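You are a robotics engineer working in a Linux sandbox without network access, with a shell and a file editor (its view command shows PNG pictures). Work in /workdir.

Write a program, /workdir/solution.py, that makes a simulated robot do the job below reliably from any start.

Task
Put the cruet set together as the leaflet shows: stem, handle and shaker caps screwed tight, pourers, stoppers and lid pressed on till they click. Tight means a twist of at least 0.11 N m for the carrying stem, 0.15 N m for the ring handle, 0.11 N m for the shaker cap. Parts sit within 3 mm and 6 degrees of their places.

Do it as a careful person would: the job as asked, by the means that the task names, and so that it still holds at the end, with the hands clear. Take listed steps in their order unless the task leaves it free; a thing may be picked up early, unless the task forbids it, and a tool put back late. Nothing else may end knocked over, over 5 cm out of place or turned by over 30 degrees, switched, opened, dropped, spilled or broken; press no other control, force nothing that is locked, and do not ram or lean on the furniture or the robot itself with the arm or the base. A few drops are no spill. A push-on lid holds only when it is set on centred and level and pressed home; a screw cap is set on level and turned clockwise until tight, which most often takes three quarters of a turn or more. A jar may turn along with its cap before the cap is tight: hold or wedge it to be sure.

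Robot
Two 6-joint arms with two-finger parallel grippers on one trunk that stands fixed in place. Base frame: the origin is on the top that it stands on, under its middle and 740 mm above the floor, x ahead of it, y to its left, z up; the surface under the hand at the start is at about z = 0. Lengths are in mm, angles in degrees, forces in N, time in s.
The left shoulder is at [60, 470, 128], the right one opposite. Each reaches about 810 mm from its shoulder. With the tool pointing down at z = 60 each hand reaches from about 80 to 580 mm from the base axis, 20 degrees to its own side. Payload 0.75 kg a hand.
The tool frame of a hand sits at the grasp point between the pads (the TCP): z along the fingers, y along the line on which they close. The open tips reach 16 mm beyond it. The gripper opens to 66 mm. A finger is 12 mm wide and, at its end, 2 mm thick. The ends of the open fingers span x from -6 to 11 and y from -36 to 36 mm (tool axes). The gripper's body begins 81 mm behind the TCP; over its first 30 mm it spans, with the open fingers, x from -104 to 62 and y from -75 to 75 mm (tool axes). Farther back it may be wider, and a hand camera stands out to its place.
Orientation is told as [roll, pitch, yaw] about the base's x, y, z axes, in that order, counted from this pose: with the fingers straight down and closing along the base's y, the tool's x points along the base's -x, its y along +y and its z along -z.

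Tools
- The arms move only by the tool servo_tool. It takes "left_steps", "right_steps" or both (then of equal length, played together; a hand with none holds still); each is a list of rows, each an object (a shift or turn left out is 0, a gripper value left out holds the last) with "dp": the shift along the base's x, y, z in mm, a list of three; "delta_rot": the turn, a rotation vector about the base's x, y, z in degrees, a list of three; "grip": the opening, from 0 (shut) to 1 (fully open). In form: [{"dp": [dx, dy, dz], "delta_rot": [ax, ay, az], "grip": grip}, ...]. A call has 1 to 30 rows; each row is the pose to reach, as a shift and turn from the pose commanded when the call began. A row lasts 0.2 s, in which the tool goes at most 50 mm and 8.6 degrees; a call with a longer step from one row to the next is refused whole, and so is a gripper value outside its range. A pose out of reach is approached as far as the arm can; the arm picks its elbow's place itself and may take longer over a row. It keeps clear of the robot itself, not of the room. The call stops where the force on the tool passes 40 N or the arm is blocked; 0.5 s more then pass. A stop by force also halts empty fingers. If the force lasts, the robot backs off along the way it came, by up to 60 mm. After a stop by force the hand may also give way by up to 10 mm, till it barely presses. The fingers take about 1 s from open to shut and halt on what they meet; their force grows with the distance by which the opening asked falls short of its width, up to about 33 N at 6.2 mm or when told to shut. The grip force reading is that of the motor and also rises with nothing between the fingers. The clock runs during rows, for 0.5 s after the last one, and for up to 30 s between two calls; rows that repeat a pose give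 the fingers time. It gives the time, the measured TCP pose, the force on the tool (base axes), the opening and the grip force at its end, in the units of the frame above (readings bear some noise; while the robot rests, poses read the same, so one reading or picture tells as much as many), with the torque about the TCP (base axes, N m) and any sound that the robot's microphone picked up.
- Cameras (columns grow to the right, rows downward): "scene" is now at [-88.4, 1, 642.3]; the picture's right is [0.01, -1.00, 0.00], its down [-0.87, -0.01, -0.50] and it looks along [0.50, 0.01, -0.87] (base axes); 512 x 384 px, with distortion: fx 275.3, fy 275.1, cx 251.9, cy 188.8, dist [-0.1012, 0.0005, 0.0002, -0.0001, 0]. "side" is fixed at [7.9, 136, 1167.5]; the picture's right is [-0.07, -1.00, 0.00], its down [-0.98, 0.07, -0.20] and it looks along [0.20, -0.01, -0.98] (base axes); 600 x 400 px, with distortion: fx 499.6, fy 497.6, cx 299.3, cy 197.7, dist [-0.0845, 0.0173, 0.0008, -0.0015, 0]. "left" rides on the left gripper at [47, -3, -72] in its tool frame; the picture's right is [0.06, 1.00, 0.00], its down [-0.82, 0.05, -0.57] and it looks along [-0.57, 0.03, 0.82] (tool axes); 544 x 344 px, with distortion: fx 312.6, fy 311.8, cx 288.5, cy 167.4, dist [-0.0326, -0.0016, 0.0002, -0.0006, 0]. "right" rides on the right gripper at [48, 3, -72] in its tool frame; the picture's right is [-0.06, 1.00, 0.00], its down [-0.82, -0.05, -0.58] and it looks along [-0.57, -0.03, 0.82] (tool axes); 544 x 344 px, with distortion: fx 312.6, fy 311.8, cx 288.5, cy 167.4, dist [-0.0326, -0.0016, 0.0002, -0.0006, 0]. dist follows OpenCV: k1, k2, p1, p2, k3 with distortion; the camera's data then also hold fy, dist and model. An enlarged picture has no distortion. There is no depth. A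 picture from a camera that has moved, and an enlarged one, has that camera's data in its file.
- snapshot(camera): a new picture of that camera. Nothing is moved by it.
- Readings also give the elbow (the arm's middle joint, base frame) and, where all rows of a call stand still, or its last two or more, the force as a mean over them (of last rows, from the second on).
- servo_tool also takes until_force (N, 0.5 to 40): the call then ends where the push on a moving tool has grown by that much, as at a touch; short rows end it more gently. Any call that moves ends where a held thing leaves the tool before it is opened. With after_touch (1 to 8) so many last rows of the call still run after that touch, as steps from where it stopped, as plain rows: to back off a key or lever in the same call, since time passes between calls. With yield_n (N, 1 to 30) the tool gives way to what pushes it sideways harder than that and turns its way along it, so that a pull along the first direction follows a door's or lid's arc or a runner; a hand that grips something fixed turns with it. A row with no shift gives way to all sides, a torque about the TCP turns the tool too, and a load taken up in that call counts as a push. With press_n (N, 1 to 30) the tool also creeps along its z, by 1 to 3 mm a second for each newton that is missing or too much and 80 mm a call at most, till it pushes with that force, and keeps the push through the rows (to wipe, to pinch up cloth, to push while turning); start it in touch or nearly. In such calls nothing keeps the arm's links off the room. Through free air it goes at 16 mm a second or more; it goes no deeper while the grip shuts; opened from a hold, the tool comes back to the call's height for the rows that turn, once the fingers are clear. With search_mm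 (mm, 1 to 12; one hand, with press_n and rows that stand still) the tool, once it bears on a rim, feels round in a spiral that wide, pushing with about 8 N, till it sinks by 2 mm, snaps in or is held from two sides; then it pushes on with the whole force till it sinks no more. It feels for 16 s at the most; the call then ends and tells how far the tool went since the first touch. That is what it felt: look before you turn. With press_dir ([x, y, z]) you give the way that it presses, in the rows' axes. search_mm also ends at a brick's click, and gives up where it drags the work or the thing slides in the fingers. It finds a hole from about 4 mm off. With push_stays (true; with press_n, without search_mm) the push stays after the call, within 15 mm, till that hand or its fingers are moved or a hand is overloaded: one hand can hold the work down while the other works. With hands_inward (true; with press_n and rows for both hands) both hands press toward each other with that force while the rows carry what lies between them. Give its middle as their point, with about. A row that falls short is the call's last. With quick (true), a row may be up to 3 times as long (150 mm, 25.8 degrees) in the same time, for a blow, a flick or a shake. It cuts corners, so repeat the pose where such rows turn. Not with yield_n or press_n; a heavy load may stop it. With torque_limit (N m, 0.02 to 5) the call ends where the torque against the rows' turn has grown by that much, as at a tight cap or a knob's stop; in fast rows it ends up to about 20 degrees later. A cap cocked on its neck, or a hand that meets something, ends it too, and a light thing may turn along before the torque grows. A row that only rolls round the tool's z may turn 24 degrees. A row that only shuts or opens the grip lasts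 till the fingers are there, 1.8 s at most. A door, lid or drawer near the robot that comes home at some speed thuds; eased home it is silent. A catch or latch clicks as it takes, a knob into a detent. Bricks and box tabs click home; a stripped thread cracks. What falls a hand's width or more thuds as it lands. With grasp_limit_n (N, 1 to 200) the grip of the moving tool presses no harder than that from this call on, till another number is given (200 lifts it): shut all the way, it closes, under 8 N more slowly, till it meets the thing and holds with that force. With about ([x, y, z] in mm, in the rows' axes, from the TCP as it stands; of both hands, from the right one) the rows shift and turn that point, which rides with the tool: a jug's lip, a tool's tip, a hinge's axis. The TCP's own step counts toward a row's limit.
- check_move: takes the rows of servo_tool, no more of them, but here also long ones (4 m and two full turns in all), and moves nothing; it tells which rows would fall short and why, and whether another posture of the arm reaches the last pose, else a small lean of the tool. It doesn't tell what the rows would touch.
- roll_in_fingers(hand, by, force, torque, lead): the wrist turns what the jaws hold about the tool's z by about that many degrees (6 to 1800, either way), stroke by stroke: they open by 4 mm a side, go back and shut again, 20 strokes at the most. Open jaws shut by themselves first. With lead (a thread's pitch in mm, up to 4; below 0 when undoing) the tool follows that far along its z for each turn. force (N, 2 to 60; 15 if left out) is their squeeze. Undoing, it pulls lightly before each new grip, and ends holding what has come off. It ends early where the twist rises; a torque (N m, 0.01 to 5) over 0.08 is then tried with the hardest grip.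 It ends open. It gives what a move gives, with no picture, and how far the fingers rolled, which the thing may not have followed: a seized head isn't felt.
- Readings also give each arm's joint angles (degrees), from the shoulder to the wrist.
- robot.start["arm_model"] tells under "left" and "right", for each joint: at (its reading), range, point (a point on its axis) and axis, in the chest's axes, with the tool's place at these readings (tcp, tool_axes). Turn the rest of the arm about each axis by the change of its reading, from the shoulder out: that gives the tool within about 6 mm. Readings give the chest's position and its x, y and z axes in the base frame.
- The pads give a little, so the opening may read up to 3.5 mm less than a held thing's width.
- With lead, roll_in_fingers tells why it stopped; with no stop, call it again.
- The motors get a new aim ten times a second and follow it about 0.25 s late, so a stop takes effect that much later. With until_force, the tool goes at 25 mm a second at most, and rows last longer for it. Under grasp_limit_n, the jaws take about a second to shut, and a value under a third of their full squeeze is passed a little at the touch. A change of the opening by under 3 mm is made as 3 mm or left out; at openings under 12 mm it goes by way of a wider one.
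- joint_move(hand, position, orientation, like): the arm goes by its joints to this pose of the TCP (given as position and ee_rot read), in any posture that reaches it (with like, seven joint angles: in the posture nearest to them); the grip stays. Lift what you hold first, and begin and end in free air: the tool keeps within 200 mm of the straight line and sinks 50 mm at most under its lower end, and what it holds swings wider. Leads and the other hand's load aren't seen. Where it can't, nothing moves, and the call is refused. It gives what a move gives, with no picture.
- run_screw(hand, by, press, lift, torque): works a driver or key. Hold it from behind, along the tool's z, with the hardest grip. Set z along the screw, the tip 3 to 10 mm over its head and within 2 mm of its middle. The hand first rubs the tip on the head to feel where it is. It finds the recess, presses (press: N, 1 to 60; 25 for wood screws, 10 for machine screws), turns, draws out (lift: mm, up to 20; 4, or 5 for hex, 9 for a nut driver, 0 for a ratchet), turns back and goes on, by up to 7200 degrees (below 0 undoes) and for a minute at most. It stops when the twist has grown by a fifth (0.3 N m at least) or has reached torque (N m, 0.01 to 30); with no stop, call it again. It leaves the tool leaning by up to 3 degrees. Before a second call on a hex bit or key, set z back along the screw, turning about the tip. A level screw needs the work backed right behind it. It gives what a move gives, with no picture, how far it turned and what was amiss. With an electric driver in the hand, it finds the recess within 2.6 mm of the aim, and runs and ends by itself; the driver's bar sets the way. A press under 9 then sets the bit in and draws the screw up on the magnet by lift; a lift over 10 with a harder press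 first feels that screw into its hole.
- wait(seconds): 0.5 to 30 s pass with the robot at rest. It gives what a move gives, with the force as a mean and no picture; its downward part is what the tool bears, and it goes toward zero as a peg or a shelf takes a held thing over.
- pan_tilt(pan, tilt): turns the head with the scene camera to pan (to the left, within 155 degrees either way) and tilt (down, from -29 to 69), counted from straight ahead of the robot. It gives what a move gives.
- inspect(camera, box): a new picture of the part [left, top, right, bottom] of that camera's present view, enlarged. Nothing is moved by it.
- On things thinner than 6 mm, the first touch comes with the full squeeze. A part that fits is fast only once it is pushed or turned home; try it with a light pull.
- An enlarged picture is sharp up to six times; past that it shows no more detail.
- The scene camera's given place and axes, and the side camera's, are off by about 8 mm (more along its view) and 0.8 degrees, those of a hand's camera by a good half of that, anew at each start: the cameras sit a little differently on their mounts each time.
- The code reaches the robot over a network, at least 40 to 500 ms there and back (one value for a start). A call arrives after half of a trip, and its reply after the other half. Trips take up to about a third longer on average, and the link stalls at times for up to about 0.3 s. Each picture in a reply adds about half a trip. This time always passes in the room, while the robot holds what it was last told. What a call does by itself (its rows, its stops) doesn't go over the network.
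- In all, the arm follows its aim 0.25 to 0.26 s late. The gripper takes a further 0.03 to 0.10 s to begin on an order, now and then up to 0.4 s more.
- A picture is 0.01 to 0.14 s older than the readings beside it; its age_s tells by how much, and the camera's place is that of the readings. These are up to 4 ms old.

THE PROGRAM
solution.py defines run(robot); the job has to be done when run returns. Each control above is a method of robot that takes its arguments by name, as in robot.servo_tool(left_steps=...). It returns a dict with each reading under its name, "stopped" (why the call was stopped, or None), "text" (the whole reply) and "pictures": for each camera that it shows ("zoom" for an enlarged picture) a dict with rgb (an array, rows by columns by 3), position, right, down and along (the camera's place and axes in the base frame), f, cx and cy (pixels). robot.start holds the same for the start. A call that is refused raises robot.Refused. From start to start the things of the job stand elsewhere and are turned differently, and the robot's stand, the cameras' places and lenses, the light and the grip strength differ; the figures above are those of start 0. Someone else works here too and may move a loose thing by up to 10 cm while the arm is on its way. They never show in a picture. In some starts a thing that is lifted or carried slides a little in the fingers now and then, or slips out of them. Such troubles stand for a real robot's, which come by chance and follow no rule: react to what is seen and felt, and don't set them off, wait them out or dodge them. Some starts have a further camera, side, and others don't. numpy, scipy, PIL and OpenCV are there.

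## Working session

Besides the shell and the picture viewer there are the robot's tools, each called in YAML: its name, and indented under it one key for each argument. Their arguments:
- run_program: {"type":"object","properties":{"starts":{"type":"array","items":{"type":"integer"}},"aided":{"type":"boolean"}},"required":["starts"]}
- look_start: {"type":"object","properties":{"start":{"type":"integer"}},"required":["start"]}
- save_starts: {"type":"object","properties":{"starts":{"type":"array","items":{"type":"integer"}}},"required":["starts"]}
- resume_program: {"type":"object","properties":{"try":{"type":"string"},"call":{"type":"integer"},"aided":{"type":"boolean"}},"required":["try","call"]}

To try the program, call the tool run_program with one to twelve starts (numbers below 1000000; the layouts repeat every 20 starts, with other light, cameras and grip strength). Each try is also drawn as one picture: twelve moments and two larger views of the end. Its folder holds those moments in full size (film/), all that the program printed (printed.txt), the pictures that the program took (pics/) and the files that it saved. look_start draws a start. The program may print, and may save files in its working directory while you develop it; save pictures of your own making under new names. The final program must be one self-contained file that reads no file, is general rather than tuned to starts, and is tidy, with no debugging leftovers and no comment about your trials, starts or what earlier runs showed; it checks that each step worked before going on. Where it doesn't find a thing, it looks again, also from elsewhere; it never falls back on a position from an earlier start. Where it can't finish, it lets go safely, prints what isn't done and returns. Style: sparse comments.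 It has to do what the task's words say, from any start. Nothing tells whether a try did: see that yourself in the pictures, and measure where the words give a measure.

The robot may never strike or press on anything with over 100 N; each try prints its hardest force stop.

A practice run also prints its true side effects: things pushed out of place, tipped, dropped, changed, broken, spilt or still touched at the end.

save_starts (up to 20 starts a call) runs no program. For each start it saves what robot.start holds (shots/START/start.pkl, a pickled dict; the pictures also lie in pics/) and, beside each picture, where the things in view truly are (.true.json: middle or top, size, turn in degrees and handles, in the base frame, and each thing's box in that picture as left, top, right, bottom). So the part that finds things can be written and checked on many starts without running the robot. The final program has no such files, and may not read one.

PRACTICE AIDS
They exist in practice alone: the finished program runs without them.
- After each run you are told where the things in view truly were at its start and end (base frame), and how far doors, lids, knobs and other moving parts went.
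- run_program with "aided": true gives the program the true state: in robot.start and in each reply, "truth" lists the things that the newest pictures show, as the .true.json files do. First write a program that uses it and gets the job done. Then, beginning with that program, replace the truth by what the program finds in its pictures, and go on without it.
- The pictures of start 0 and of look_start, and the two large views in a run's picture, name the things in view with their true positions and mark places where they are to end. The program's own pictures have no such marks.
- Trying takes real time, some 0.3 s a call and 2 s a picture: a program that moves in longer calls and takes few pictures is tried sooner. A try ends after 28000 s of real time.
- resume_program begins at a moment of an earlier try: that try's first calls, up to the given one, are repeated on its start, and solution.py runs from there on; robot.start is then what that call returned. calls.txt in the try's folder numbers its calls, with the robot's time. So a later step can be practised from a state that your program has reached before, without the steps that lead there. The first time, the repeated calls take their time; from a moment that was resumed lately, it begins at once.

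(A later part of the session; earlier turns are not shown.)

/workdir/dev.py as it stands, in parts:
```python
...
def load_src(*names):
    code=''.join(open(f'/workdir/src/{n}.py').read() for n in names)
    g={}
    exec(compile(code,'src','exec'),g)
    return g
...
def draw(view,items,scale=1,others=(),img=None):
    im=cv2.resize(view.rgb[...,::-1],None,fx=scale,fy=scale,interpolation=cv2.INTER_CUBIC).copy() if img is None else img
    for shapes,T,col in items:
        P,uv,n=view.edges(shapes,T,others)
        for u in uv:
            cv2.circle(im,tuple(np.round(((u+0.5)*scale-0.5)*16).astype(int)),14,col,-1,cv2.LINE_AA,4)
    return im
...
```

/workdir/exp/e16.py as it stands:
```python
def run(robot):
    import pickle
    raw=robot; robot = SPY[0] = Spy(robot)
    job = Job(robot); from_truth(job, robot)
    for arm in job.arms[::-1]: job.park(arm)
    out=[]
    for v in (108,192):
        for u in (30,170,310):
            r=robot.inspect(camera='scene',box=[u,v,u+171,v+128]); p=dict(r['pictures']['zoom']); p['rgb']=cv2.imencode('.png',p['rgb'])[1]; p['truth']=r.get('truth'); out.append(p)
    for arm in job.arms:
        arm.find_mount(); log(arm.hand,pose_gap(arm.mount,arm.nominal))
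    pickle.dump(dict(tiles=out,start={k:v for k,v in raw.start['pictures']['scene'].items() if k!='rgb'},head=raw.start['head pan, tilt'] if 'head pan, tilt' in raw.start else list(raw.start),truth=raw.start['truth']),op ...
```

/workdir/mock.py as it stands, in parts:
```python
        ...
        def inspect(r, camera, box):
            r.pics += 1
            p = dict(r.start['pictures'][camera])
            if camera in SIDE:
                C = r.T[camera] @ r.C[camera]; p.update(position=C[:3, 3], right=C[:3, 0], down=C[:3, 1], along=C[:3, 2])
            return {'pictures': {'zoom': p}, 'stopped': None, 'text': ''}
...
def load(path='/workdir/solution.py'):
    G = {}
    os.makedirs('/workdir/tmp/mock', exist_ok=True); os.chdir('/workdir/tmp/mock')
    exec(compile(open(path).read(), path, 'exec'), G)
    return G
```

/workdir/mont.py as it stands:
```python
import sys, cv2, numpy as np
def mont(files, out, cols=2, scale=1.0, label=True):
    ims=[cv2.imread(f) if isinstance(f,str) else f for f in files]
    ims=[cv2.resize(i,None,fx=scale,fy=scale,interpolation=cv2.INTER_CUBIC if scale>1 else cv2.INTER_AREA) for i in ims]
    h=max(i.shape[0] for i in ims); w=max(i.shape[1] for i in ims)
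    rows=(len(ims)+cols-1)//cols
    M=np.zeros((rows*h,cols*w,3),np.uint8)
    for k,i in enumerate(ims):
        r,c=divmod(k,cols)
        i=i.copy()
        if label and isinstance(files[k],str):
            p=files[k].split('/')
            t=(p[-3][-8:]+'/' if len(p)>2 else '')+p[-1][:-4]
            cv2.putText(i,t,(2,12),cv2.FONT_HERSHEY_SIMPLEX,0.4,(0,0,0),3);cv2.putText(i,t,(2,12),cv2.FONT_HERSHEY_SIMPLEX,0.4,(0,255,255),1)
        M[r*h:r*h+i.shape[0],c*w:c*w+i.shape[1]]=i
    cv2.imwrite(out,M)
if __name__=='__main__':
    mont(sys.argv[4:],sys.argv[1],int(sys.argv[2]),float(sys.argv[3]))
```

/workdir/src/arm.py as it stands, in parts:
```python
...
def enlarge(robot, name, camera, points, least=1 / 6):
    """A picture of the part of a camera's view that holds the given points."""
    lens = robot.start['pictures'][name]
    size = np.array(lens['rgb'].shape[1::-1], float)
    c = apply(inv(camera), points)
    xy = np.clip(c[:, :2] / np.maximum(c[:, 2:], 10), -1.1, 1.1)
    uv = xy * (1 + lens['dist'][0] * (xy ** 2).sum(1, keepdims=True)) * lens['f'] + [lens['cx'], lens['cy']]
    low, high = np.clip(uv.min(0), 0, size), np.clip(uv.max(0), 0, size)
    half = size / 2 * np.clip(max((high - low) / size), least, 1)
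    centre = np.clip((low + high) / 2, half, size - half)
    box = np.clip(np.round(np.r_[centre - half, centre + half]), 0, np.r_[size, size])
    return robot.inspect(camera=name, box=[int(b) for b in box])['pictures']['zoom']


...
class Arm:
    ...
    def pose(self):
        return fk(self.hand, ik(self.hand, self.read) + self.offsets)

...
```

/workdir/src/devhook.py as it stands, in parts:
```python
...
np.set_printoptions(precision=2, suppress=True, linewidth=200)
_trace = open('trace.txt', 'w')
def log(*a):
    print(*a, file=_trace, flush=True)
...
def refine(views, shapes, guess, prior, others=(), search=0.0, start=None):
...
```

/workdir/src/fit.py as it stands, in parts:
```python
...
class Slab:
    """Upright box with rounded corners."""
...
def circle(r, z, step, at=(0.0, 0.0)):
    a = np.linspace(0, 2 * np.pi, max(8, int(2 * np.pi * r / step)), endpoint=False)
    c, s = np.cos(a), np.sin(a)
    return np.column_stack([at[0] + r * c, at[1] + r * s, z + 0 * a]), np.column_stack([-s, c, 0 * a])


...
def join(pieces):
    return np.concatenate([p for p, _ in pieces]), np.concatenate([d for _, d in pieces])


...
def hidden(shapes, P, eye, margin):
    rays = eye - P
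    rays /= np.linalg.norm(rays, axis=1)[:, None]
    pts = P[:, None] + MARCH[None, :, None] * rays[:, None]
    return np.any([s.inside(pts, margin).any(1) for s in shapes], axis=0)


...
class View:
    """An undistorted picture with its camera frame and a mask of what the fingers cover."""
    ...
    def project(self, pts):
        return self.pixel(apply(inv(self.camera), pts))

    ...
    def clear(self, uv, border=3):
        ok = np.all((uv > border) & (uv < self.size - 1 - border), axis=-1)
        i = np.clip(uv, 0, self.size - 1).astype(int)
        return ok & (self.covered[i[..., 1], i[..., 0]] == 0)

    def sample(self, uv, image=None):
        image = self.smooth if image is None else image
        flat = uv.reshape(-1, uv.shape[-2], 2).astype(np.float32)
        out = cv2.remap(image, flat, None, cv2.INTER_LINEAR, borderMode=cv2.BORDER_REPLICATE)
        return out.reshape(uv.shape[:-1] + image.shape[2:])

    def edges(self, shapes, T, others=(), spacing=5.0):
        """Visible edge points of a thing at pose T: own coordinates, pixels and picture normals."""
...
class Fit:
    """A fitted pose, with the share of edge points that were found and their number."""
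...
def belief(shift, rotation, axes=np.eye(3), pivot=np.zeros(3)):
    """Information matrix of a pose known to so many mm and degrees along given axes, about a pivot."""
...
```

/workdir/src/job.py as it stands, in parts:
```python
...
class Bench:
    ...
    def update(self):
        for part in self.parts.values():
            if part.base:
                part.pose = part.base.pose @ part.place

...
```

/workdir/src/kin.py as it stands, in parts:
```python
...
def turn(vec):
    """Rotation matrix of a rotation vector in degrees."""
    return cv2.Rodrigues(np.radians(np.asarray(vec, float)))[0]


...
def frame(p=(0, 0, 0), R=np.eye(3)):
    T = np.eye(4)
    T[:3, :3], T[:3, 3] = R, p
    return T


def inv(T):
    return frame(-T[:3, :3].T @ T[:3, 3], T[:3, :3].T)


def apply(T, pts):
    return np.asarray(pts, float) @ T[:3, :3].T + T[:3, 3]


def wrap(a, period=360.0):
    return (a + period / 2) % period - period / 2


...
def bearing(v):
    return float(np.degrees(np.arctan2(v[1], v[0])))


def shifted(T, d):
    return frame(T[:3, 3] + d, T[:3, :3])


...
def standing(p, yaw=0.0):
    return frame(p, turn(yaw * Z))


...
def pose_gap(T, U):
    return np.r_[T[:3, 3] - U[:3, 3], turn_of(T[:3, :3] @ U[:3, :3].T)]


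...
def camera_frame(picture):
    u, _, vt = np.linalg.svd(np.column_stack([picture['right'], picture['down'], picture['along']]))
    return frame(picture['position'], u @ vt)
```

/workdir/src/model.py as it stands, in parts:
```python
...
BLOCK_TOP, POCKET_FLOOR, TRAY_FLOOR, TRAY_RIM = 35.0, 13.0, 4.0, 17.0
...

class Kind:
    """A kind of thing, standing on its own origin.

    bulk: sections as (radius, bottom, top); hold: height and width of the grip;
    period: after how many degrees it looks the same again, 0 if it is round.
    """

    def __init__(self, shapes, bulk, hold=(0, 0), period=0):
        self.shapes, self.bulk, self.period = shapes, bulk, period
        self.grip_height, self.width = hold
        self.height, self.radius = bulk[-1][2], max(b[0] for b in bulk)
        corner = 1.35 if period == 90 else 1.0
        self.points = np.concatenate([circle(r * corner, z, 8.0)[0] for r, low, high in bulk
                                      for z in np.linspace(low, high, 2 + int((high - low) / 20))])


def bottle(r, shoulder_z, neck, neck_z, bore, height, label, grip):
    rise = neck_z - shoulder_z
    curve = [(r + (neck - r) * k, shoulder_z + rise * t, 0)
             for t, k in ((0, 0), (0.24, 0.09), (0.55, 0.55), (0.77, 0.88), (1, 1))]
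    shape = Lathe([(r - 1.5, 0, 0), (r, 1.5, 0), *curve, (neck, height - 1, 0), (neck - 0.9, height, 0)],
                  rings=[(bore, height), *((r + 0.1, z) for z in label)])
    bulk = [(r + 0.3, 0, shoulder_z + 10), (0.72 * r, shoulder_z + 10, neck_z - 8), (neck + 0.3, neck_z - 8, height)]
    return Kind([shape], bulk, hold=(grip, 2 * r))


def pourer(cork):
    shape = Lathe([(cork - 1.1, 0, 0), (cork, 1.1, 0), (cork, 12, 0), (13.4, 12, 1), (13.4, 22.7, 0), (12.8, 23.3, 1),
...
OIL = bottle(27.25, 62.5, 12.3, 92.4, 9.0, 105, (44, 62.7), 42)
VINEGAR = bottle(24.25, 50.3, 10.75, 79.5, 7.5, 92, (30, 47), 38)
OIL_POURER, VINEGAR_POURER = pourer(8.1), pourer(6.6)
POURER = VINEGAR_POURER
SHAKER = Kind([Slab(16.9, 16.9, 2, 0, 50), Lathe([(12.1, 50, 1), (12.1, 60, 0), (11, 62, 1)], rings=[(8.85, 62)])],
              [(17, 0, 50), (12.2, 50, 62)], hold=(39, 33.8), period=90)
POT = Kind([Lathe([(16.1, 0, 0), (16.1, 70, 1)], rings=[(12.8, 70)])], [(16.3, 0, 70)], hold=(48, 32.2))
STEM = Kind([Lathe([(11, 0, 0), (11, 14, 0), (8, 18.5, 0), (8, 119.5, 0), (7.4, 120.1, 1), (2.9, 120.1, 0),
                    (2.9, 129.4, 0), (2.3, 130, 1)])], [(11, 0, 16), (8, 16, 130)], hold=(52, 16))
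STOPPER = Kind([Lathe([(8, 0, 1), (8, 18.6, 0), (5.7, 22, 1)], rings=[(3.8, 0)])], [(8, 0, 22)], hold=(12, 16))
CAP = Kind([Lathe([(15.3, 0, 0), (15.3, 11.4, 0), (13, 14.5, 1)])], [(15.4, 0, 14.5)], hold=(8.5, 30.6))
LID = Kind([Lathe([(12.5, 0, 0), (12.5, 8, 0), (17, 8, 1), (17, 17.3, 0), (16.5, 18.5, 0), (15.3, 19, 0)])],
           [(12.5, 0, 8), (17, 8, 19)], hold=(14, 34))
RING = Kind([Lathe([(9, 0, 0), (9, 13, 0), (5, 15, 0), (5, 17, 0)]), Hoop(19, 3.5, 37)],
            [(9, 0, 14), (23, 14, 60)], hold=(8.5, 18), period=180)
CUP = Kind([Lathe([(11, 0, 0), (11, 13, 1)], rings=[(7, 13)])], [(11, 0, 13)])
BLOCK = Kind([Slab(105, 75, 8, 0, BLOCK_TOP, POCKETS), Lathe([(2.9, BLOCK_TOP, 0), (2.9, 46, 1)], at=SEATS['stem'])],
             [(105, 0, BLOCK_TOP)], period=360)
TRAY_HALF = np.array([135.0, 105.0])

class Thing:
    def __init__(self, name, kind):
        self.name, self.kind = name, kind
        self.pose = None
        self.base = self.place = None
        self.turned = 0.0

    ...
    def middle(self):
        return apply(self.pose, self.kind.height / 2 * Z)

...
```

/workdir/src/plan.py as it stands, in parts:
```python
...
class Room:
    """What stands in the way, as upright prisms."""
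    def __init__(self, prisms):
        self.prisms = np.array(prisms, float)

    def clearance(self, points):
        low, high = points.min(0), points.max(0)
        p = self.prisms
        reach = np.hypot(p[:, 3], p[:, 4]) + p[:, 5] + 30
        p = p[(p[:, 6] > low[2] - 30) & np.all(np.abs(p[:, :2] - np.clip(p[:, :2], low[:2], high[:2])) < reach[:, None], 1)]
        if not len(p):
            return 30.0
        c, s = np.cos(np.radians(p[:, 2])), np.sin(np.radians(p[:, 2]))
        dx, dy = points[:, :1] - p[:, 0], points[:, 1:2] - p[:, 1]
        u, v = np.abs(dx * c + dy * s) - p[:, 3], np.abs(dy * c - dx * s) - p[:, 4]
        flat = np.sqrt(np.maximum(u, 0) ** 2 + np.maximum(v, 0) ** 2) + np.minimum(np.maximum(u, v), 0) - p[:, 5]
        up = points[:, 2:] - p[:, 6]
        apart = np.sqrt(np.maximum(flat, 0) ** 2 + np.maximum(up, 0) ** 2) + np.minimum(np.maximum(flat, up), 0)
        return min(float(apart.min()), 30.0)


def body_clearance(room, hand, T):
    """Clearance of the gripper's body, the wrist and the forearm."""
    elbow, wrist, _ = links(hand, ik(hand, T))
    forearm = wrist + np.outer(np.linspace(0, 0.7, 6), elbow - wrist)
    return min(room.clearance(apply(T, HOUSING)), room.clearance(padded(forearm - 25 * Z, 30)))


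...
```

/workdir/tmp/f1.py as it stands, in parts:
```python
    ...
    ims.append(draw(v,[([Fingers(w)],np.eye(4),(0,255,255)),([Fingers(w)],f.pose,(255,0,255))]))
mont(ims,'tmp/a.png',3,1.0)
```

```bash
cd /workdir; cat > tmp/s0.py <<'E'
from dev import *
import glob
ims=[]
for f in sorted(glob.glob('runs/019*/tiles.pkl')):
    D=pickle.load(open(f,'rb'))
    print(f[5:17],D['head'],[l.strip() for l in open(f.replace('tiles.pkl','trace.txt')) if l.startswith(('left','right'))])
    if not ims:
        for p in D['tiles']: print({k:v for k,v in p.items() if k not in('rgb','truth')},cv2.imdecode(p['rgb'],1).shape)
        print(D['start'])
        ims=[cv2.imdecode(p['rgb'],1)[...,::-1].copy() for p in D['tiles']]
mont(ims,'tmp/a.png',3,1.0)
E
python3 - < tmp/s0.py
```

```text
019_start120 [-7.9, 66.4] ['left [-5.99 -1.75  3.42  0.26  0.17 -0.15]', 'right [ 2.2   1.58  3.89  0.28 -0.04  0.22]']
{'position': array([-97.4,  -8.7, 634.9]), 'right': array([-0.14, -0.99,  0.  ]), 'down': array([-0.91,  0.13, -0.4 ]), 'along': array([ 0.4 , -0.06, -0.92]), 'f': 794.5, 'cx': 650.1, 'cy': 241.9, 'age_s': 0.105} (384, 512, 3)
{'position': array([-97.4,  -8.7, 634.9]), 'right': array([-0.14, -0.99,  0.  ]), 'down': array([-0.91,  0.13, -0.4 ]), 'along': array([ 0.4 , -0.06, -0.92]), 'f': 863.9, 'cx': 244.8, 'cy': 242.6, 'age_s': 0.099} (384, 512, 3)
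{'position': array([-97.4,  -8.7, 634.9]), 'right': array([-0.14, -0.99,  0.  ]), 'down': array([-0.91,  0.13, -0.4 ]), 'along': array([ 0.4 , -0.06, -0.92]), 'f': 785.3, 'cx': -156.1, 'cy': 241.6, 'age_s': 0.104} (384, 512, 3)
{'position': array([-97.4,  -8.7, 634.9]), 'right': array([-0.14, -0.99,  0.  ]), 'down': array([-0.91,  0.13, -0.4 ]), 'along': array([ 0.4 , -0.06, -0.92]), 'f': 775.1, 'cx': 646.8, 'cy': -3.7, 'age_s': 0.098} (384, 512, 3)
{'position': array([-97.4,  -8.7, 634.9]), 'right': array([-0.14, -0.99,  0.  ]), 'down': array([-0.91,  0.13, -0.4 ]), 'along': array([ 0.4 , -0.06, -0.92]), 'f': 852.1, 'cx': 244.9, 'cy': -9.5, 'age_s': 0.093} (384, 512, 3)
{'position': array([-97.4,  -8.7, 634.9]), 'right': array([-0.14, -0.99,  0.  ]), 'down': array([-0.91,  0.13, -0.4 ]), 'along': array([ 0.4 , -0.06, -0.92]), 'f': 764.7, 'cx': -152.0, 'cy': -2.4, 'age_s': 0.088} (384, 512, 3)
{'position': array([-97.4,  -8.8, 634.9]), 'right': array([-0.14, -0.99,  0.  ]), 'down': array([-0.91,  0.13, -0.4 ]), 'along': array([ 0.4 , -0.05, -0.92]), 'f': 293.5, 'cx': 251.9, 'cy': 188.8, 'fy': 293.3, 'dist': array([-0.1,  0. ,  0. , -0. ,  0. ]), 'model': 'radial', 'age_s': 0.109}
019_start121 [0.5, 64.7] ['left [ 1.03 -7.11  8.2  -0.36 -0.28  0.04]', 'right [ 1.47  0.37  5.58 -0.08  0.11  0.11]']
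019_start122 [-3.1, 62.3] ['left [ 0.43 -0.85 -9.01 -0.13 -0.09 -0.42]', 'right [-2.02  1.45  5.36 -0.1  -0.18  0.28]']
019_start124 [-4.4, 62.7] ['left [-3.42  2.6   8.03 -0.29  0.15 -0.27]', 'right [-0.28 -1.2   0.78 -0.01 -0.05  0.19]']
019_start125 [-9.7, 62.2] ['left [-0.66 -2.63  2.55 -0.07  0.14 -0.47]', 'right [-2.85 -0.28  5.78  0.16  0.01  0.24]']
019_start126 [-17.2, 59.1] ['left [-0.8   1.86  8.37 -0.37 -0.26  0.12]', 'right [-2.69  4.99  0.38  0.21  0.06  0.29]']
019_start127 [-7.8, 62.5] ['left [ 6.71 -3.32 -8.82 -0.1   0.07 -0.3 ]', 'right [ 1.86  3.79  2.66 -0.06  0.31  0.24]']
019_start128 [-15.6, 55.2] ['left [-0.03 -1.48  3.18 -0.17  0.29 -0.17]', 'right [-1.5  -7.7  10.56  0.45  0.06  0.18]']
019_start129 [10.9, 57.1] ['left [-0.5  -1.6  -6.26 -0.06  0.04 -0.17]', 'right [ 0.73 -1.57  1.59 -0.3   0.27  0.49]']
019_start130 [-8.4, 68.8] ['left [ 0.41  0.52 -2.27  0.12  0.09 -0.49]', 'right [ 2.22  1.32  1.4  -0.16  0.21  0.41]']
019_start131 [-5.9, 68.2] ['left [ 4.19 -1.24 -7.35 -0.16  0.15 -0.46]', 'right [-2.6  -0.94 12.09  0.1   0.28  0.65]']
019_start132 [-4.6, 66.4] ['left [ 3.1  -0.83 -3.84  0.01  0.1   0.04]', 'right [-4.61 -0.12  5.61  0.17  0.33 -0.16]']
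```

View /workdir/tmp/a.png

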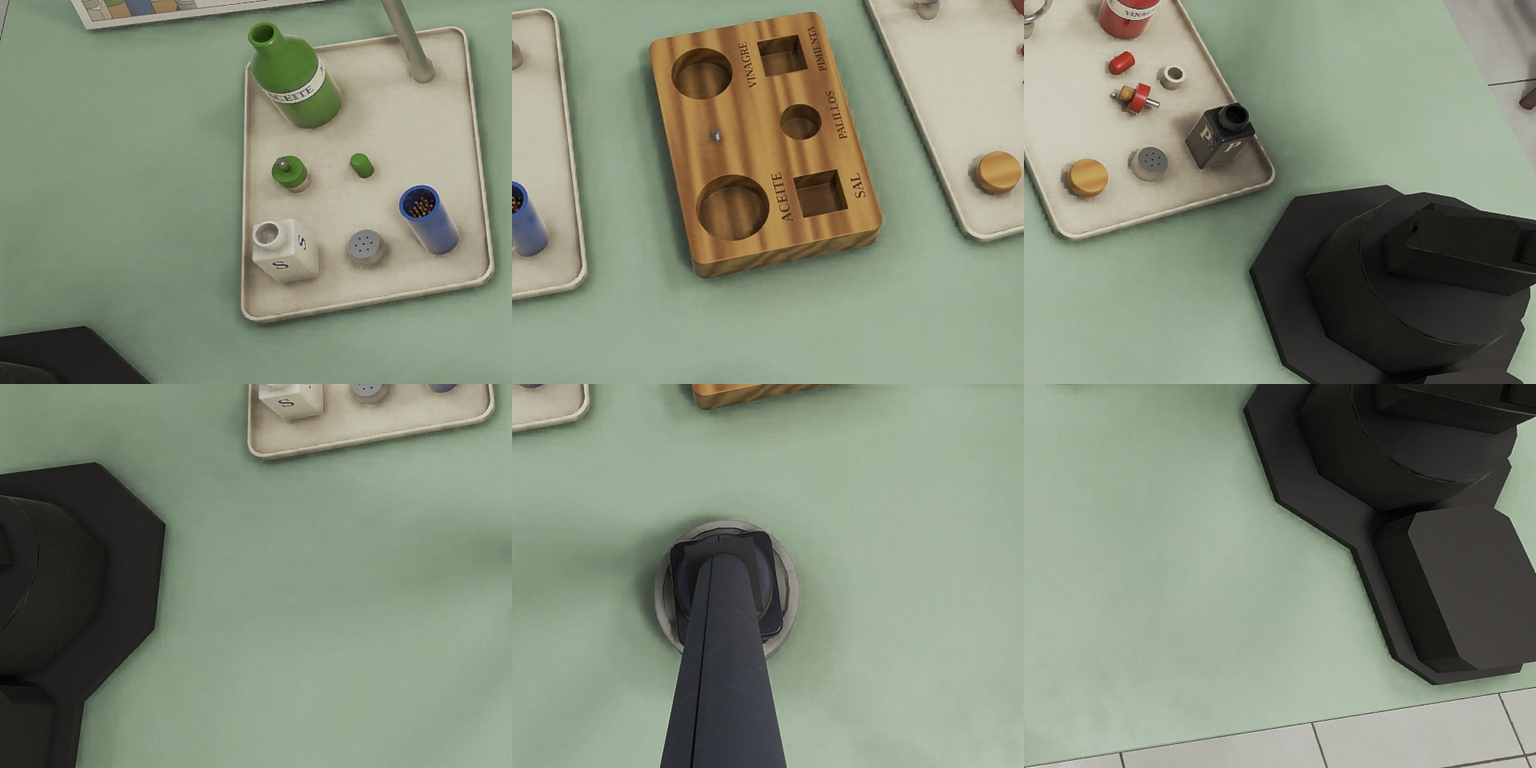

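```bash
cd /workdir
python3 - <<'E'
s=open('src/model.py').read()
a=s.index('class Kind:');b=s.index('def bottle(')
s=s[:a]+'''class Kind:
    """A kind of thing, standing on its own origin.

    bulk: sections as (radius, bottom, top); hold: height and width of the grip;
    period: after how many degrees it looks the same again, 0 if it is round;
    core: points inside the part that has its colour, by default inside the widest section.
    """

    def __init__(self, shapes, bulk, hold=(0, 0), period=0, core=None):
        self.shapes, self.bulk, self.period = shapes, bulk, period
        self.grip_height, self.width = hold
        self.height, self.radius = bulk[-1][2], max(b[0] for b in bulk)
        corner = 1.35 if period == 90 else 1.0
        self.points = np.concatenate([circle(r * corner, z, 8.0)[0] for r, low, high in bulk
                                      for z in np.linspace(low, high, 2 + int((high - low) / 20))])
        self.core = filling(*max(bulk)) if core is None else core


def filling(r, low, high):
    return np.concatenate([circle(0.8 * r, z, r)[0] for z in np.linspace(low + 2, high - 2, 4)])


def sheet(half_x, half_y, z):
    return np.array([(x * half_x, y * half_y, z) for x in np.linspace(-1, 1, 7) for y in np.linspace(-1, 1, 5)])


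'''+s[b:]
s=s.replace("[(11, 0, 16), (8, 16, 130)], hold=(52, 16))","[(11, 0, 16), (8, 16, 130)], hold=(52, 16),\n            core=filling(6, 0, 120))")
s=s.replace("hold=(8.5, 18), period=180)","hold=(8.5, 18), period=180,\n            core=circle(19, 0, 8)[0][:, [0, 2, 1]] + 37 * Z)")
s=s.replace("[(105, 0, BLOCK_TOP)], period=360)\nTRAY_HALF = np.array([135.0, 105.0])","""[(105, 0, BLOCK_TOP)], period=360, core=sheet(97, 67, BLOCK_TOP))
TRAY_HALF = np.array([135.0, 105.0])
TRAY = Kind([Slab(*TRAY_HALF, 12, TRAY_RIM - 2, TRAY_RIM)], [(135, 0, TRAY_RIM)], period=180, core=sheet(122, 92, 10))""")
s=s.replace("""    def __init__(self, name, kind):
        self.name, self.kind = name, kind
""","""    def __init__(self, name, kind, tint):
        self.name, self.kind, self.tint = name, kind, tint
""")
s=s.replace("POURER = VINEGAR_POURER\n","POURERS = (OIL_POURER, VINEGAR_POURER)\n")
open('src/model.py','w').write(s)
E
cat > src/see.py <<'E'


# ---------------------------------------------------------------- finding things

TINTS = {  # hue and its tolerance, range of saturation, range of brightness
    'green': (102, 32, (0.42, 2), (0.1, 2)), 'red': (0, 17, (0.42, 2), (0.12, 2)),
    'wood': (33, 13, (0.33, 2), (0.15, 2)), 'blue': (222, 35, (0.3, 2), (0.1, 2)),
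    'black': (0, 360, (-1, 2), (-1, 0.4)), 'grey': (0, 360, (-1, 0.2), (0.25, 0.8)),
    'steel': (0, 360, (-1, 0.3), (0.2, 0.88)), 'white': (0, 360, (-1, 0.17), (0.62, 9))}


def panorama(robot):
    """The work space as one picture, pieced together from enlargements of the head camera's view."""
    lens = robot.start['pictures']['scene']
    size = np.array(lens['rgb'].shape[1::-1])
    tiles = []
    for left, top in itertools.product((0.07, 0.333, 0.596), (0.17, 0.45)):
        box = np.r_[left, top, left + 1 / 3, top + 1 / 3] * np.r_[size, size]
        tiles.append(robot.inspect(camera='scene', box=[int(b) for b in box])['pictures']['zoom'])
    return stitch(tiles)


def stitch(tiles, f=800.0):
    size = np.array(tiles[0]['rgb'].shape[1::-1])
    corners = np.array([(c - [t['cx'], t['cy']]) * f / t['f'] for t in tiles for c in (0 * size, size)])
    centre, whole = -corners.min(0), tuple(np.ptp(corners, axis=0).astype(int))
    ramps = [np.minimum(np.arange(n), np.arange(n)[::-1]).astype(np.float32) for n in size[::-1]]
    weight = np.minimum.outer(*ramps)[..., None] ** 2
    total = 0
    for t in tiles:
        k = f / t['f']
        M = np.column_stack([k * np.eye(2), centre - 0.5 - k * (np.array([t['cx'], t['cy']]) - 0.5)])
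        total = total + cv2.warpAffine(np.dstack([t['rgb'] * weight, weight]), M, whole)
    rgb = (total[..., :3] / np.maximum(total[..., 3:], 1e-3)).astype(np.uint8)
    view = View({'rgb': rgb, 'f': f, 'cx': centre[0], 'cy': centre[1]}, camera_frame(tiles[0]))
    view.covered = cv2.dilate((total[..., 3] < 1).astype(np.uint8), np.ones((5, 5), np.uint8))
    return view


def stances(kind, lying):
    """The ways a thing may rest on a level, as frames whose middle is over the origin."""
    fine = max(8.0, min(20.0, 500 / max(kind.radius, kind.height / 2 * lying)))
    if not lying:
        return [standing([0, 0, 0], yaw) for yaw in np.arange(0, kind.period or 1, fine)]
    rest = {RING: 9}.get(kind, kind.radius)
    turns = [turn(yaw * Z) @ turn(90 * Y) @ turn(90 * Z) for yaw in np.arange(0, 360, fine)]
    return [frame(rest * Z - R[:, 2] * kind.height / 2, R) for R in turns]


class Finder:
    """Searches a view for things by their colours and outlines."""

    def __init__(self, view, ground):
        self.view, self.ground = view, ground
        self.tensors, self.masks = {}, {}
        pixels = view.smooth[::4, ::4][view.covered[::4, ::4] == 0]
        order = np.argsort(pixels.sum(1))
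        white = pixels[order[int(0.9 * len(order)):int(0.97 * len(order))]].mean(0)
        white = np.clip(white, 0.8 * white.max(), None)
        self.hsv = cv2.cvtColor(view.smooth / white, cv2.COLOR_RGB2HSV)

    def mask(self, tint):
        if tint not in self.masks:
            hue, tolerance, *ranges = TINTS[tint]
            inside = [(tolerance - np.abs(wrap(self.hsv[..., 0] - hue))) / 10]
            for k, (low, high) in enumerate(ranges, 1):
                inside += [(self.hsv[..., k] - low) / 0.1, (high - self.hsv[..., k]) / 0.1]
            self.masks[tint] = np.clip(np.min(inside, axis=0) + 0.5, 0, 1).astype(np.float32)
        return self.masks[tint]

    def tensor(self, blur):
        blur = 1.5 ** round(np.log(max(blur, 1.0)) / np.log(1.5))
        if blur not in self.tensors:
            smooth = cv2.GaussianBlur(self.view.smooth, (0, 0), 0.5 * blur)
            gx, gy = (cv2.Sobel(smooth, cv2.CV_32F, *d) / 8 * blur ** 0.5 for d in ((1, 0), (0, 1)))
            tensor = np.dstack([(gx * gx).sum(2), 2 * (gx * gy).sum(2), (gy * gy).sum(2)])
            tensor = cv2.GaussianBlur(tensor * (self.view.covered == 0)[..., None], (0, 0), 0.7 * blur)
            self.tensors[blur] = tensor / (tensor[..., :1] + tensor[..., 2:] + 14)
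        return self.tensors[blur]

    def colouring(self, thing, points, others=()):
        """How much of the visible part of some points has the thing's colour."""
        uv = self.view.project(points)
        seen = self.view.clear(uv)
        for shapes, U in others:
            seen &= ~hidden(shapes, apply(inv(U), points), apply(inv(U), self.view.camera[:3, 3]), 0)
        return (self.view.sample(uv, self.mask(thing.tint)) * seen).sum(-1) / np.maximum(seen.sum(-1), 0.5 * seen.shape[-1])

    def candidates(self, thing, poses, low, high, free):
        """The poses, best first, at which a thing's outline and colour roughly suit the picture."""
        view, kind = self.view, thing.kind
        step = float(np.clip(kind.radius / 12, 2.5, 9))
        spots = np.stack(np.meshgrid(*(np.arange(a, b, step) for a, b in zip(low, high))), -1).reshape(-1, 2)
        spots = np.column_stack([spots, self.ground(spots, thing)])
        heart = apply(poses[0], kind.core).mean(0) * Z
        size = step * view.f / np.linalg.norm(spots.mean(0) - view.camera[:3, 3])
        near = cv2.blur(self.mask(thing.tint), (int(3 * size) + 3,) * 2)
        uv = view.project(spots + heart)
        keep = view.clear(uv) & (near[tuple(np.clip(uv, 0, view.size - 1).astype(int).T[::-1])] > 0.2 * (kind is not RING))
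        spots = spots[keep]
        spots = spots[free(spots)]
        tensor, found = self.tensor(0.5 * size), []
        cells = np.round((spots[:, :2] - low) / min(200, 0.2 * np.linalg.norm(view.camera[:3, 3] - spots.mean(0)) + 6 * step)) @ [1, 1000] if len(spots) else []
        for cell, T in itertools.product(np.unique(cells), poses):
            places = spots[cells == cell]
            colour = self.colouring(thing, places[:, None] + apply(T, kind.core))
            places, colour = places[colour > 0.35], colour[colour > 0.35]
            if not len(places):
                continue
            P, _, normal = view.edges(kind.shapes, shifted(T, places[np.argmax(colour)]), spacing=1.5 * size)
            if len(P) < 8:
                continue
            every = len(P) // 60 + 1
            P, (nx, ny) = P[::every], normal[::every].T
            t = view.sample(view.project(places[:, None] + apply(T, P)), tensor)
            across = np.maximum((t * np.column_stack([nx * nx, nx * ny, ny * ny])).sum(2), 0)
            score = (across ** 2 / (t[..., 0] + t[..., 2] + 1e-3)).mean(1) + 0.5 * colour
            for _ in range(2):
                k = np.argmax(score)
                found.append((score[k], shifted(T, places[k])))
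                score = np.where(np.linalg.norm(places - places[k], axis=1) < 3 * step, -1, score)
        return [T for score, T in sorted(found, key=lambda f: -f[0]) if score > 0]

    def judge(self, thing, T, others, search=0.0):
        """Fits a thing from a rough pose; the fit's share then counts the colour too."""
        kind = thing.kind
        slack = max(4.0, kind.radius / 8)
        prior = belief([slack, slack, 0.7], [0.3, 0.3, 8], pivot=T[:3, 2] * kind.height / 2)
        fit = refine([self.view], kind.shapes, T, prior, others, search)
        fit.share *= min(1.0, self.colouring(thing, apply(fit.pose, kind.core), others) + 0.35)
        return fit

    def locate(self, thing, poses, low, high, known, tries=8):
        """The best fit of a thing between two corners, clear of the things known so far."""
        prisms = [p for t in known if t.kind not in (BLOCK, TRAY, CUP) for p in t.prisms()]

        def free(spots):
            return Room(prisms).gaps(spots + 6 * Z) > 0.6 * thing.kind.radius if prisms else np.ones(len(spots), bool)

        best, tried = Fit(None, 0.0, 0), []
        for T in self.candidates(thing, poses, np.array(low), np.array(high), free):
            if len(tried) < tries and not any(np.abs(pose_gap(T, U) / [8, 8, 8, 25, 25, 25]).max() < 1 for U in tried):
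                tried.append(T)
                best = max(best, self.judge(thing, T, screens(T, known)), key=lambda f: f.share)
        return best


def screens(T, things):
    """The shapes that may hide parts of a thing at a pose."""
    return [(t.kind.shapes, t.pose) for t in things
            if t.kind not in (BLOCK, TRAY) and np.linalg.norm(t.middle[:2] - T[:2, 3]) < 140]
E
python3 - <<'E'
s=open('/workdir/src/plan.py').read()
a=s.index('    def clearance(self, points):');b=s.index('def body_clearance')
s=s[:a]+'''    def gaps(self, points):
        """How far each point is from the nearest prism, up to 30."""
        p = self.prisms
        if len(points):
            low, high = points.min(0), points.max(0)
            reach = np.hypot(p[:, 3], p[:, 4]) + p[:, 5] + 30
            aside = np.abs(p[:, :2] - np.clip(p[:, :2], low[:2], high[:2])).max(1)
            p = p[(p[:, 6] > low[2] - 30) & (aside < reach)]
        c, s = np.cos(np.radians(p[:, 2])), np.sin(np.radians(p[:, 2]))
        dx, dy = points[:, :1] - p[:, 0], points[:, 1:2] - p[:, 1]
        u, v = np.abs(dx * c + dy * s) - p[:, 3], np.abs(dy * c - dx * s) - p[:, 4]
        flat = np.sqrt(np.maximum(u, 0) ** 2 + np.maximum(v, 0) ** 2) + np.minimum(np.maximum(u, v), 0) - p[:, 5]
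        up = points[:, 2:] - p[:, 6]
        apart = np.sqrt(np.maximum(flat, 0) ** 2 + np.maximum(up, 0) ** 2) + np.minimum(np.maximum(flat, up), 0)
        return apart.min(1, initial=30.0)

    def clearance(self, points):
        return float(self.gaps(points).min())


'''+s[b:]
s=s.replace("self.prisms = np.array(prisms, float)","self.prisms = np.array(prisms, float).reshape(-1, 7)")
open('/workdir/src/plan.py','w').write(s)
s=open('/workdir/src/see.py').read()
s=s.replace("return Room(prisms).gaps(spots + 6 * Z) > 0.6 * thing.kind.radius if prisms else np.ones(len(spots), bool)","return Room(prisms).gaps(spots) > 0.6 * min(thing.kind.radius, 15)")
open('/workdir/src/see.py','w').write(s)
E
cat > tmp/s1.py <<'E'
from dev import *
import glob,time
G=load_src('kin','fit','model','arm','plan','see'); globals().update(G)
LIST=[('block',BLOCK,'wood'),('tray',TRAY,'white'),('tray',TRAY,'white'),('oil cruet',OIL,'green'),('vinegar cruet',VINEGAR,'red'),('pepper shaker',SHAKER,'black'),('pot',POT,'blue'),('stem',STEM,'steel'),('salt shaker',SHAKER,'white'),('lid',LID,'wood'),('cap',CAP,'grey'),('cap',CAP,'grey'),('ring',RING,'steel'),('oil pourer',OIL_POURER,'green'),('vinegar pourer',VINEGAR_POURER,'red'),('oil stopper',STOPPER,'green'),('vinegar stopper',STOPPER,'red'),('cup',CUP,'white'),('cup',CUP,'white')]
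ims=[]
for f in sorted(glob.glob('runs/019*/tiles.pkl'))[A:B]:
    D=pickle.load(open(f,'rb'))
    for p in D['tiles']: p['rgb']=cv2.imdecode(p['rgb'],1)
    tr=D['truth']; tr=tr['things'] if isinstance(tr,dict) else tr
    if isinstance(tr[0],list): tr=tr[0]
    v=stitch(D['tiles']); F=Finder(v,lambda s,t: np.full(len(s),0 if t.kind in (BLOCK,TRAY) else 4.))
    known=[]; out=[]; t0=time.time(); im=None
    for n,k,tint in LIST:
        t1=time.time()
        t=Thing(n,k,tint); poses=stances(k,False)+(stances(k,True) if k in (*POURERS,STOPPER) else [])
        lo,hi=(20,-520),(580,520)
        if k is TRAY:
            if known[-1].kind is TRAY and known[-1].pose[1,3]>0: hi=(580,0)
            elif known[-1].kind is TRAY: lo=(20,0)
        fit=F.locate(t,poses,lo,hi,known)
        if fit.pose is None: out.append(n+' none'); continue
        t.pose=fit.pose
        if k is BLOCK:
            b=[x for x in tr if x['name']=='cruet block'][0]; TB=standing([*b['centre'][:2],0],b['yaw'])
            g=refine([v],k.shapes,t.pose,belief(10,1.0)); v.camera=TB@inv(g.pose)@v.camera if abs(wrap(bearing(g.pose[:,0])-b['yaw']))<10 else v.camera; t.pose=TB
        c=[x for x in tr if n in x['name'] and 'size' in x]
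        e=min([np.linalg.norm(np.array(x['centre'][:2])-t.middle[:2]) for x in c],default=-1)
        if fit.share>0.3: known.append(t)
        out.append(f'{n[:3]+n.split()[-1][:2]} {fit.share:.2f}/{e:.0f}{"!" if e>8 else ""}'+(f'({time.time()-t1:.1f}s)' if time.time()-t1>.8 else ''))
        im=draw(v,[(k.shapes,t.pose,(255,0,255) if fit.share>0.3 else (0,255,255))],img=im)
    print(f[5:17],f'{time.time()-t0:.1f}s',' '.join(out)); ims.append(im[:470])
mont(ims[:3],'tmp/a.png',1,1.0)
E
(echo "A,B=0,4"; cat tmp/s1.py) | python3 -
```

```text
019_start120 6.5s blobl 0.87/0 tratr 0.89/496! tratr 0.88/2 oilcr 0.57/3 vincr 0.70/2 pepsh 0.58/2 potpo 0.68/2 stest 0.85/2 salsh 0.68/3(1.2s) lidli 0.80/2 capca 0.77/2 capca 0.59/2 rinri 0.51/361!(1.2s) oilpo 0.71/3 vinpo 0.80/2 oilst 0.87/1 vinst 0.85/2 cupcu 0.64/-1 cupcu 0.44/-1
019_start121 6.7s blobl 0.84/0 tratr 0.87/473!(0.8s) tratr 0.57/5 oilcr 0.51/2 vincr 0.75/2 pepsh 0.53/1 potpo 0.64/1 stest 0.76/2 salsh 0.63/2(1.4s) lidli 0.79/1 capca 0.78/1 capca 0.44/5 rinri 0.51/406!(1.2s) oilpo 0.73/2 vinpo 0.78/1 oilst 0.80/3 vinst 0.85/1 cupcu 0.70/-1 cupcu 0.49/-1
019_start122 7.0s blobl 0.71/0 tratr 0.91/1(0.9s) tratr 0.86/506! oilcr 0.52/1 vincr 0.76/2 pepsh 0.59/3 potpo 0.73/1 stest 0.88/1 salsh 0.75/2(1.5s) lidli 0.78/1 capca 0.78/2 capca 0.64/2 rinri 0.87/2(1.2s) oilpo 0.81/2 vinpo 0.81/3 oilst 0.81/4 vinst 0.85/2 cupcu 0.43/-1 cupcu 0.41/-1
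019_start124 7.3s blobl 0.75/0 tratr 0.90/2(0.9s) tratr 0.85/488! oilcr 0.56/1 vincr 0.79/0 pepsh 0.62/1 potpo 0.69/0 stest 0.89/1 salsh 0.73/0(1.5s) lidli 0.77/174! capca 0.80/0 capca 0.73/0 rinri 0.56/150!(1.3s) oilpo 0.73/0 vinpo 0.83/1 oilst 0.88/1 vinst 0.85/0 cupcu 0.54/-1 cupcu 0.51/-1src:21: RuntimeWarning: invalid value encountered in divide
```

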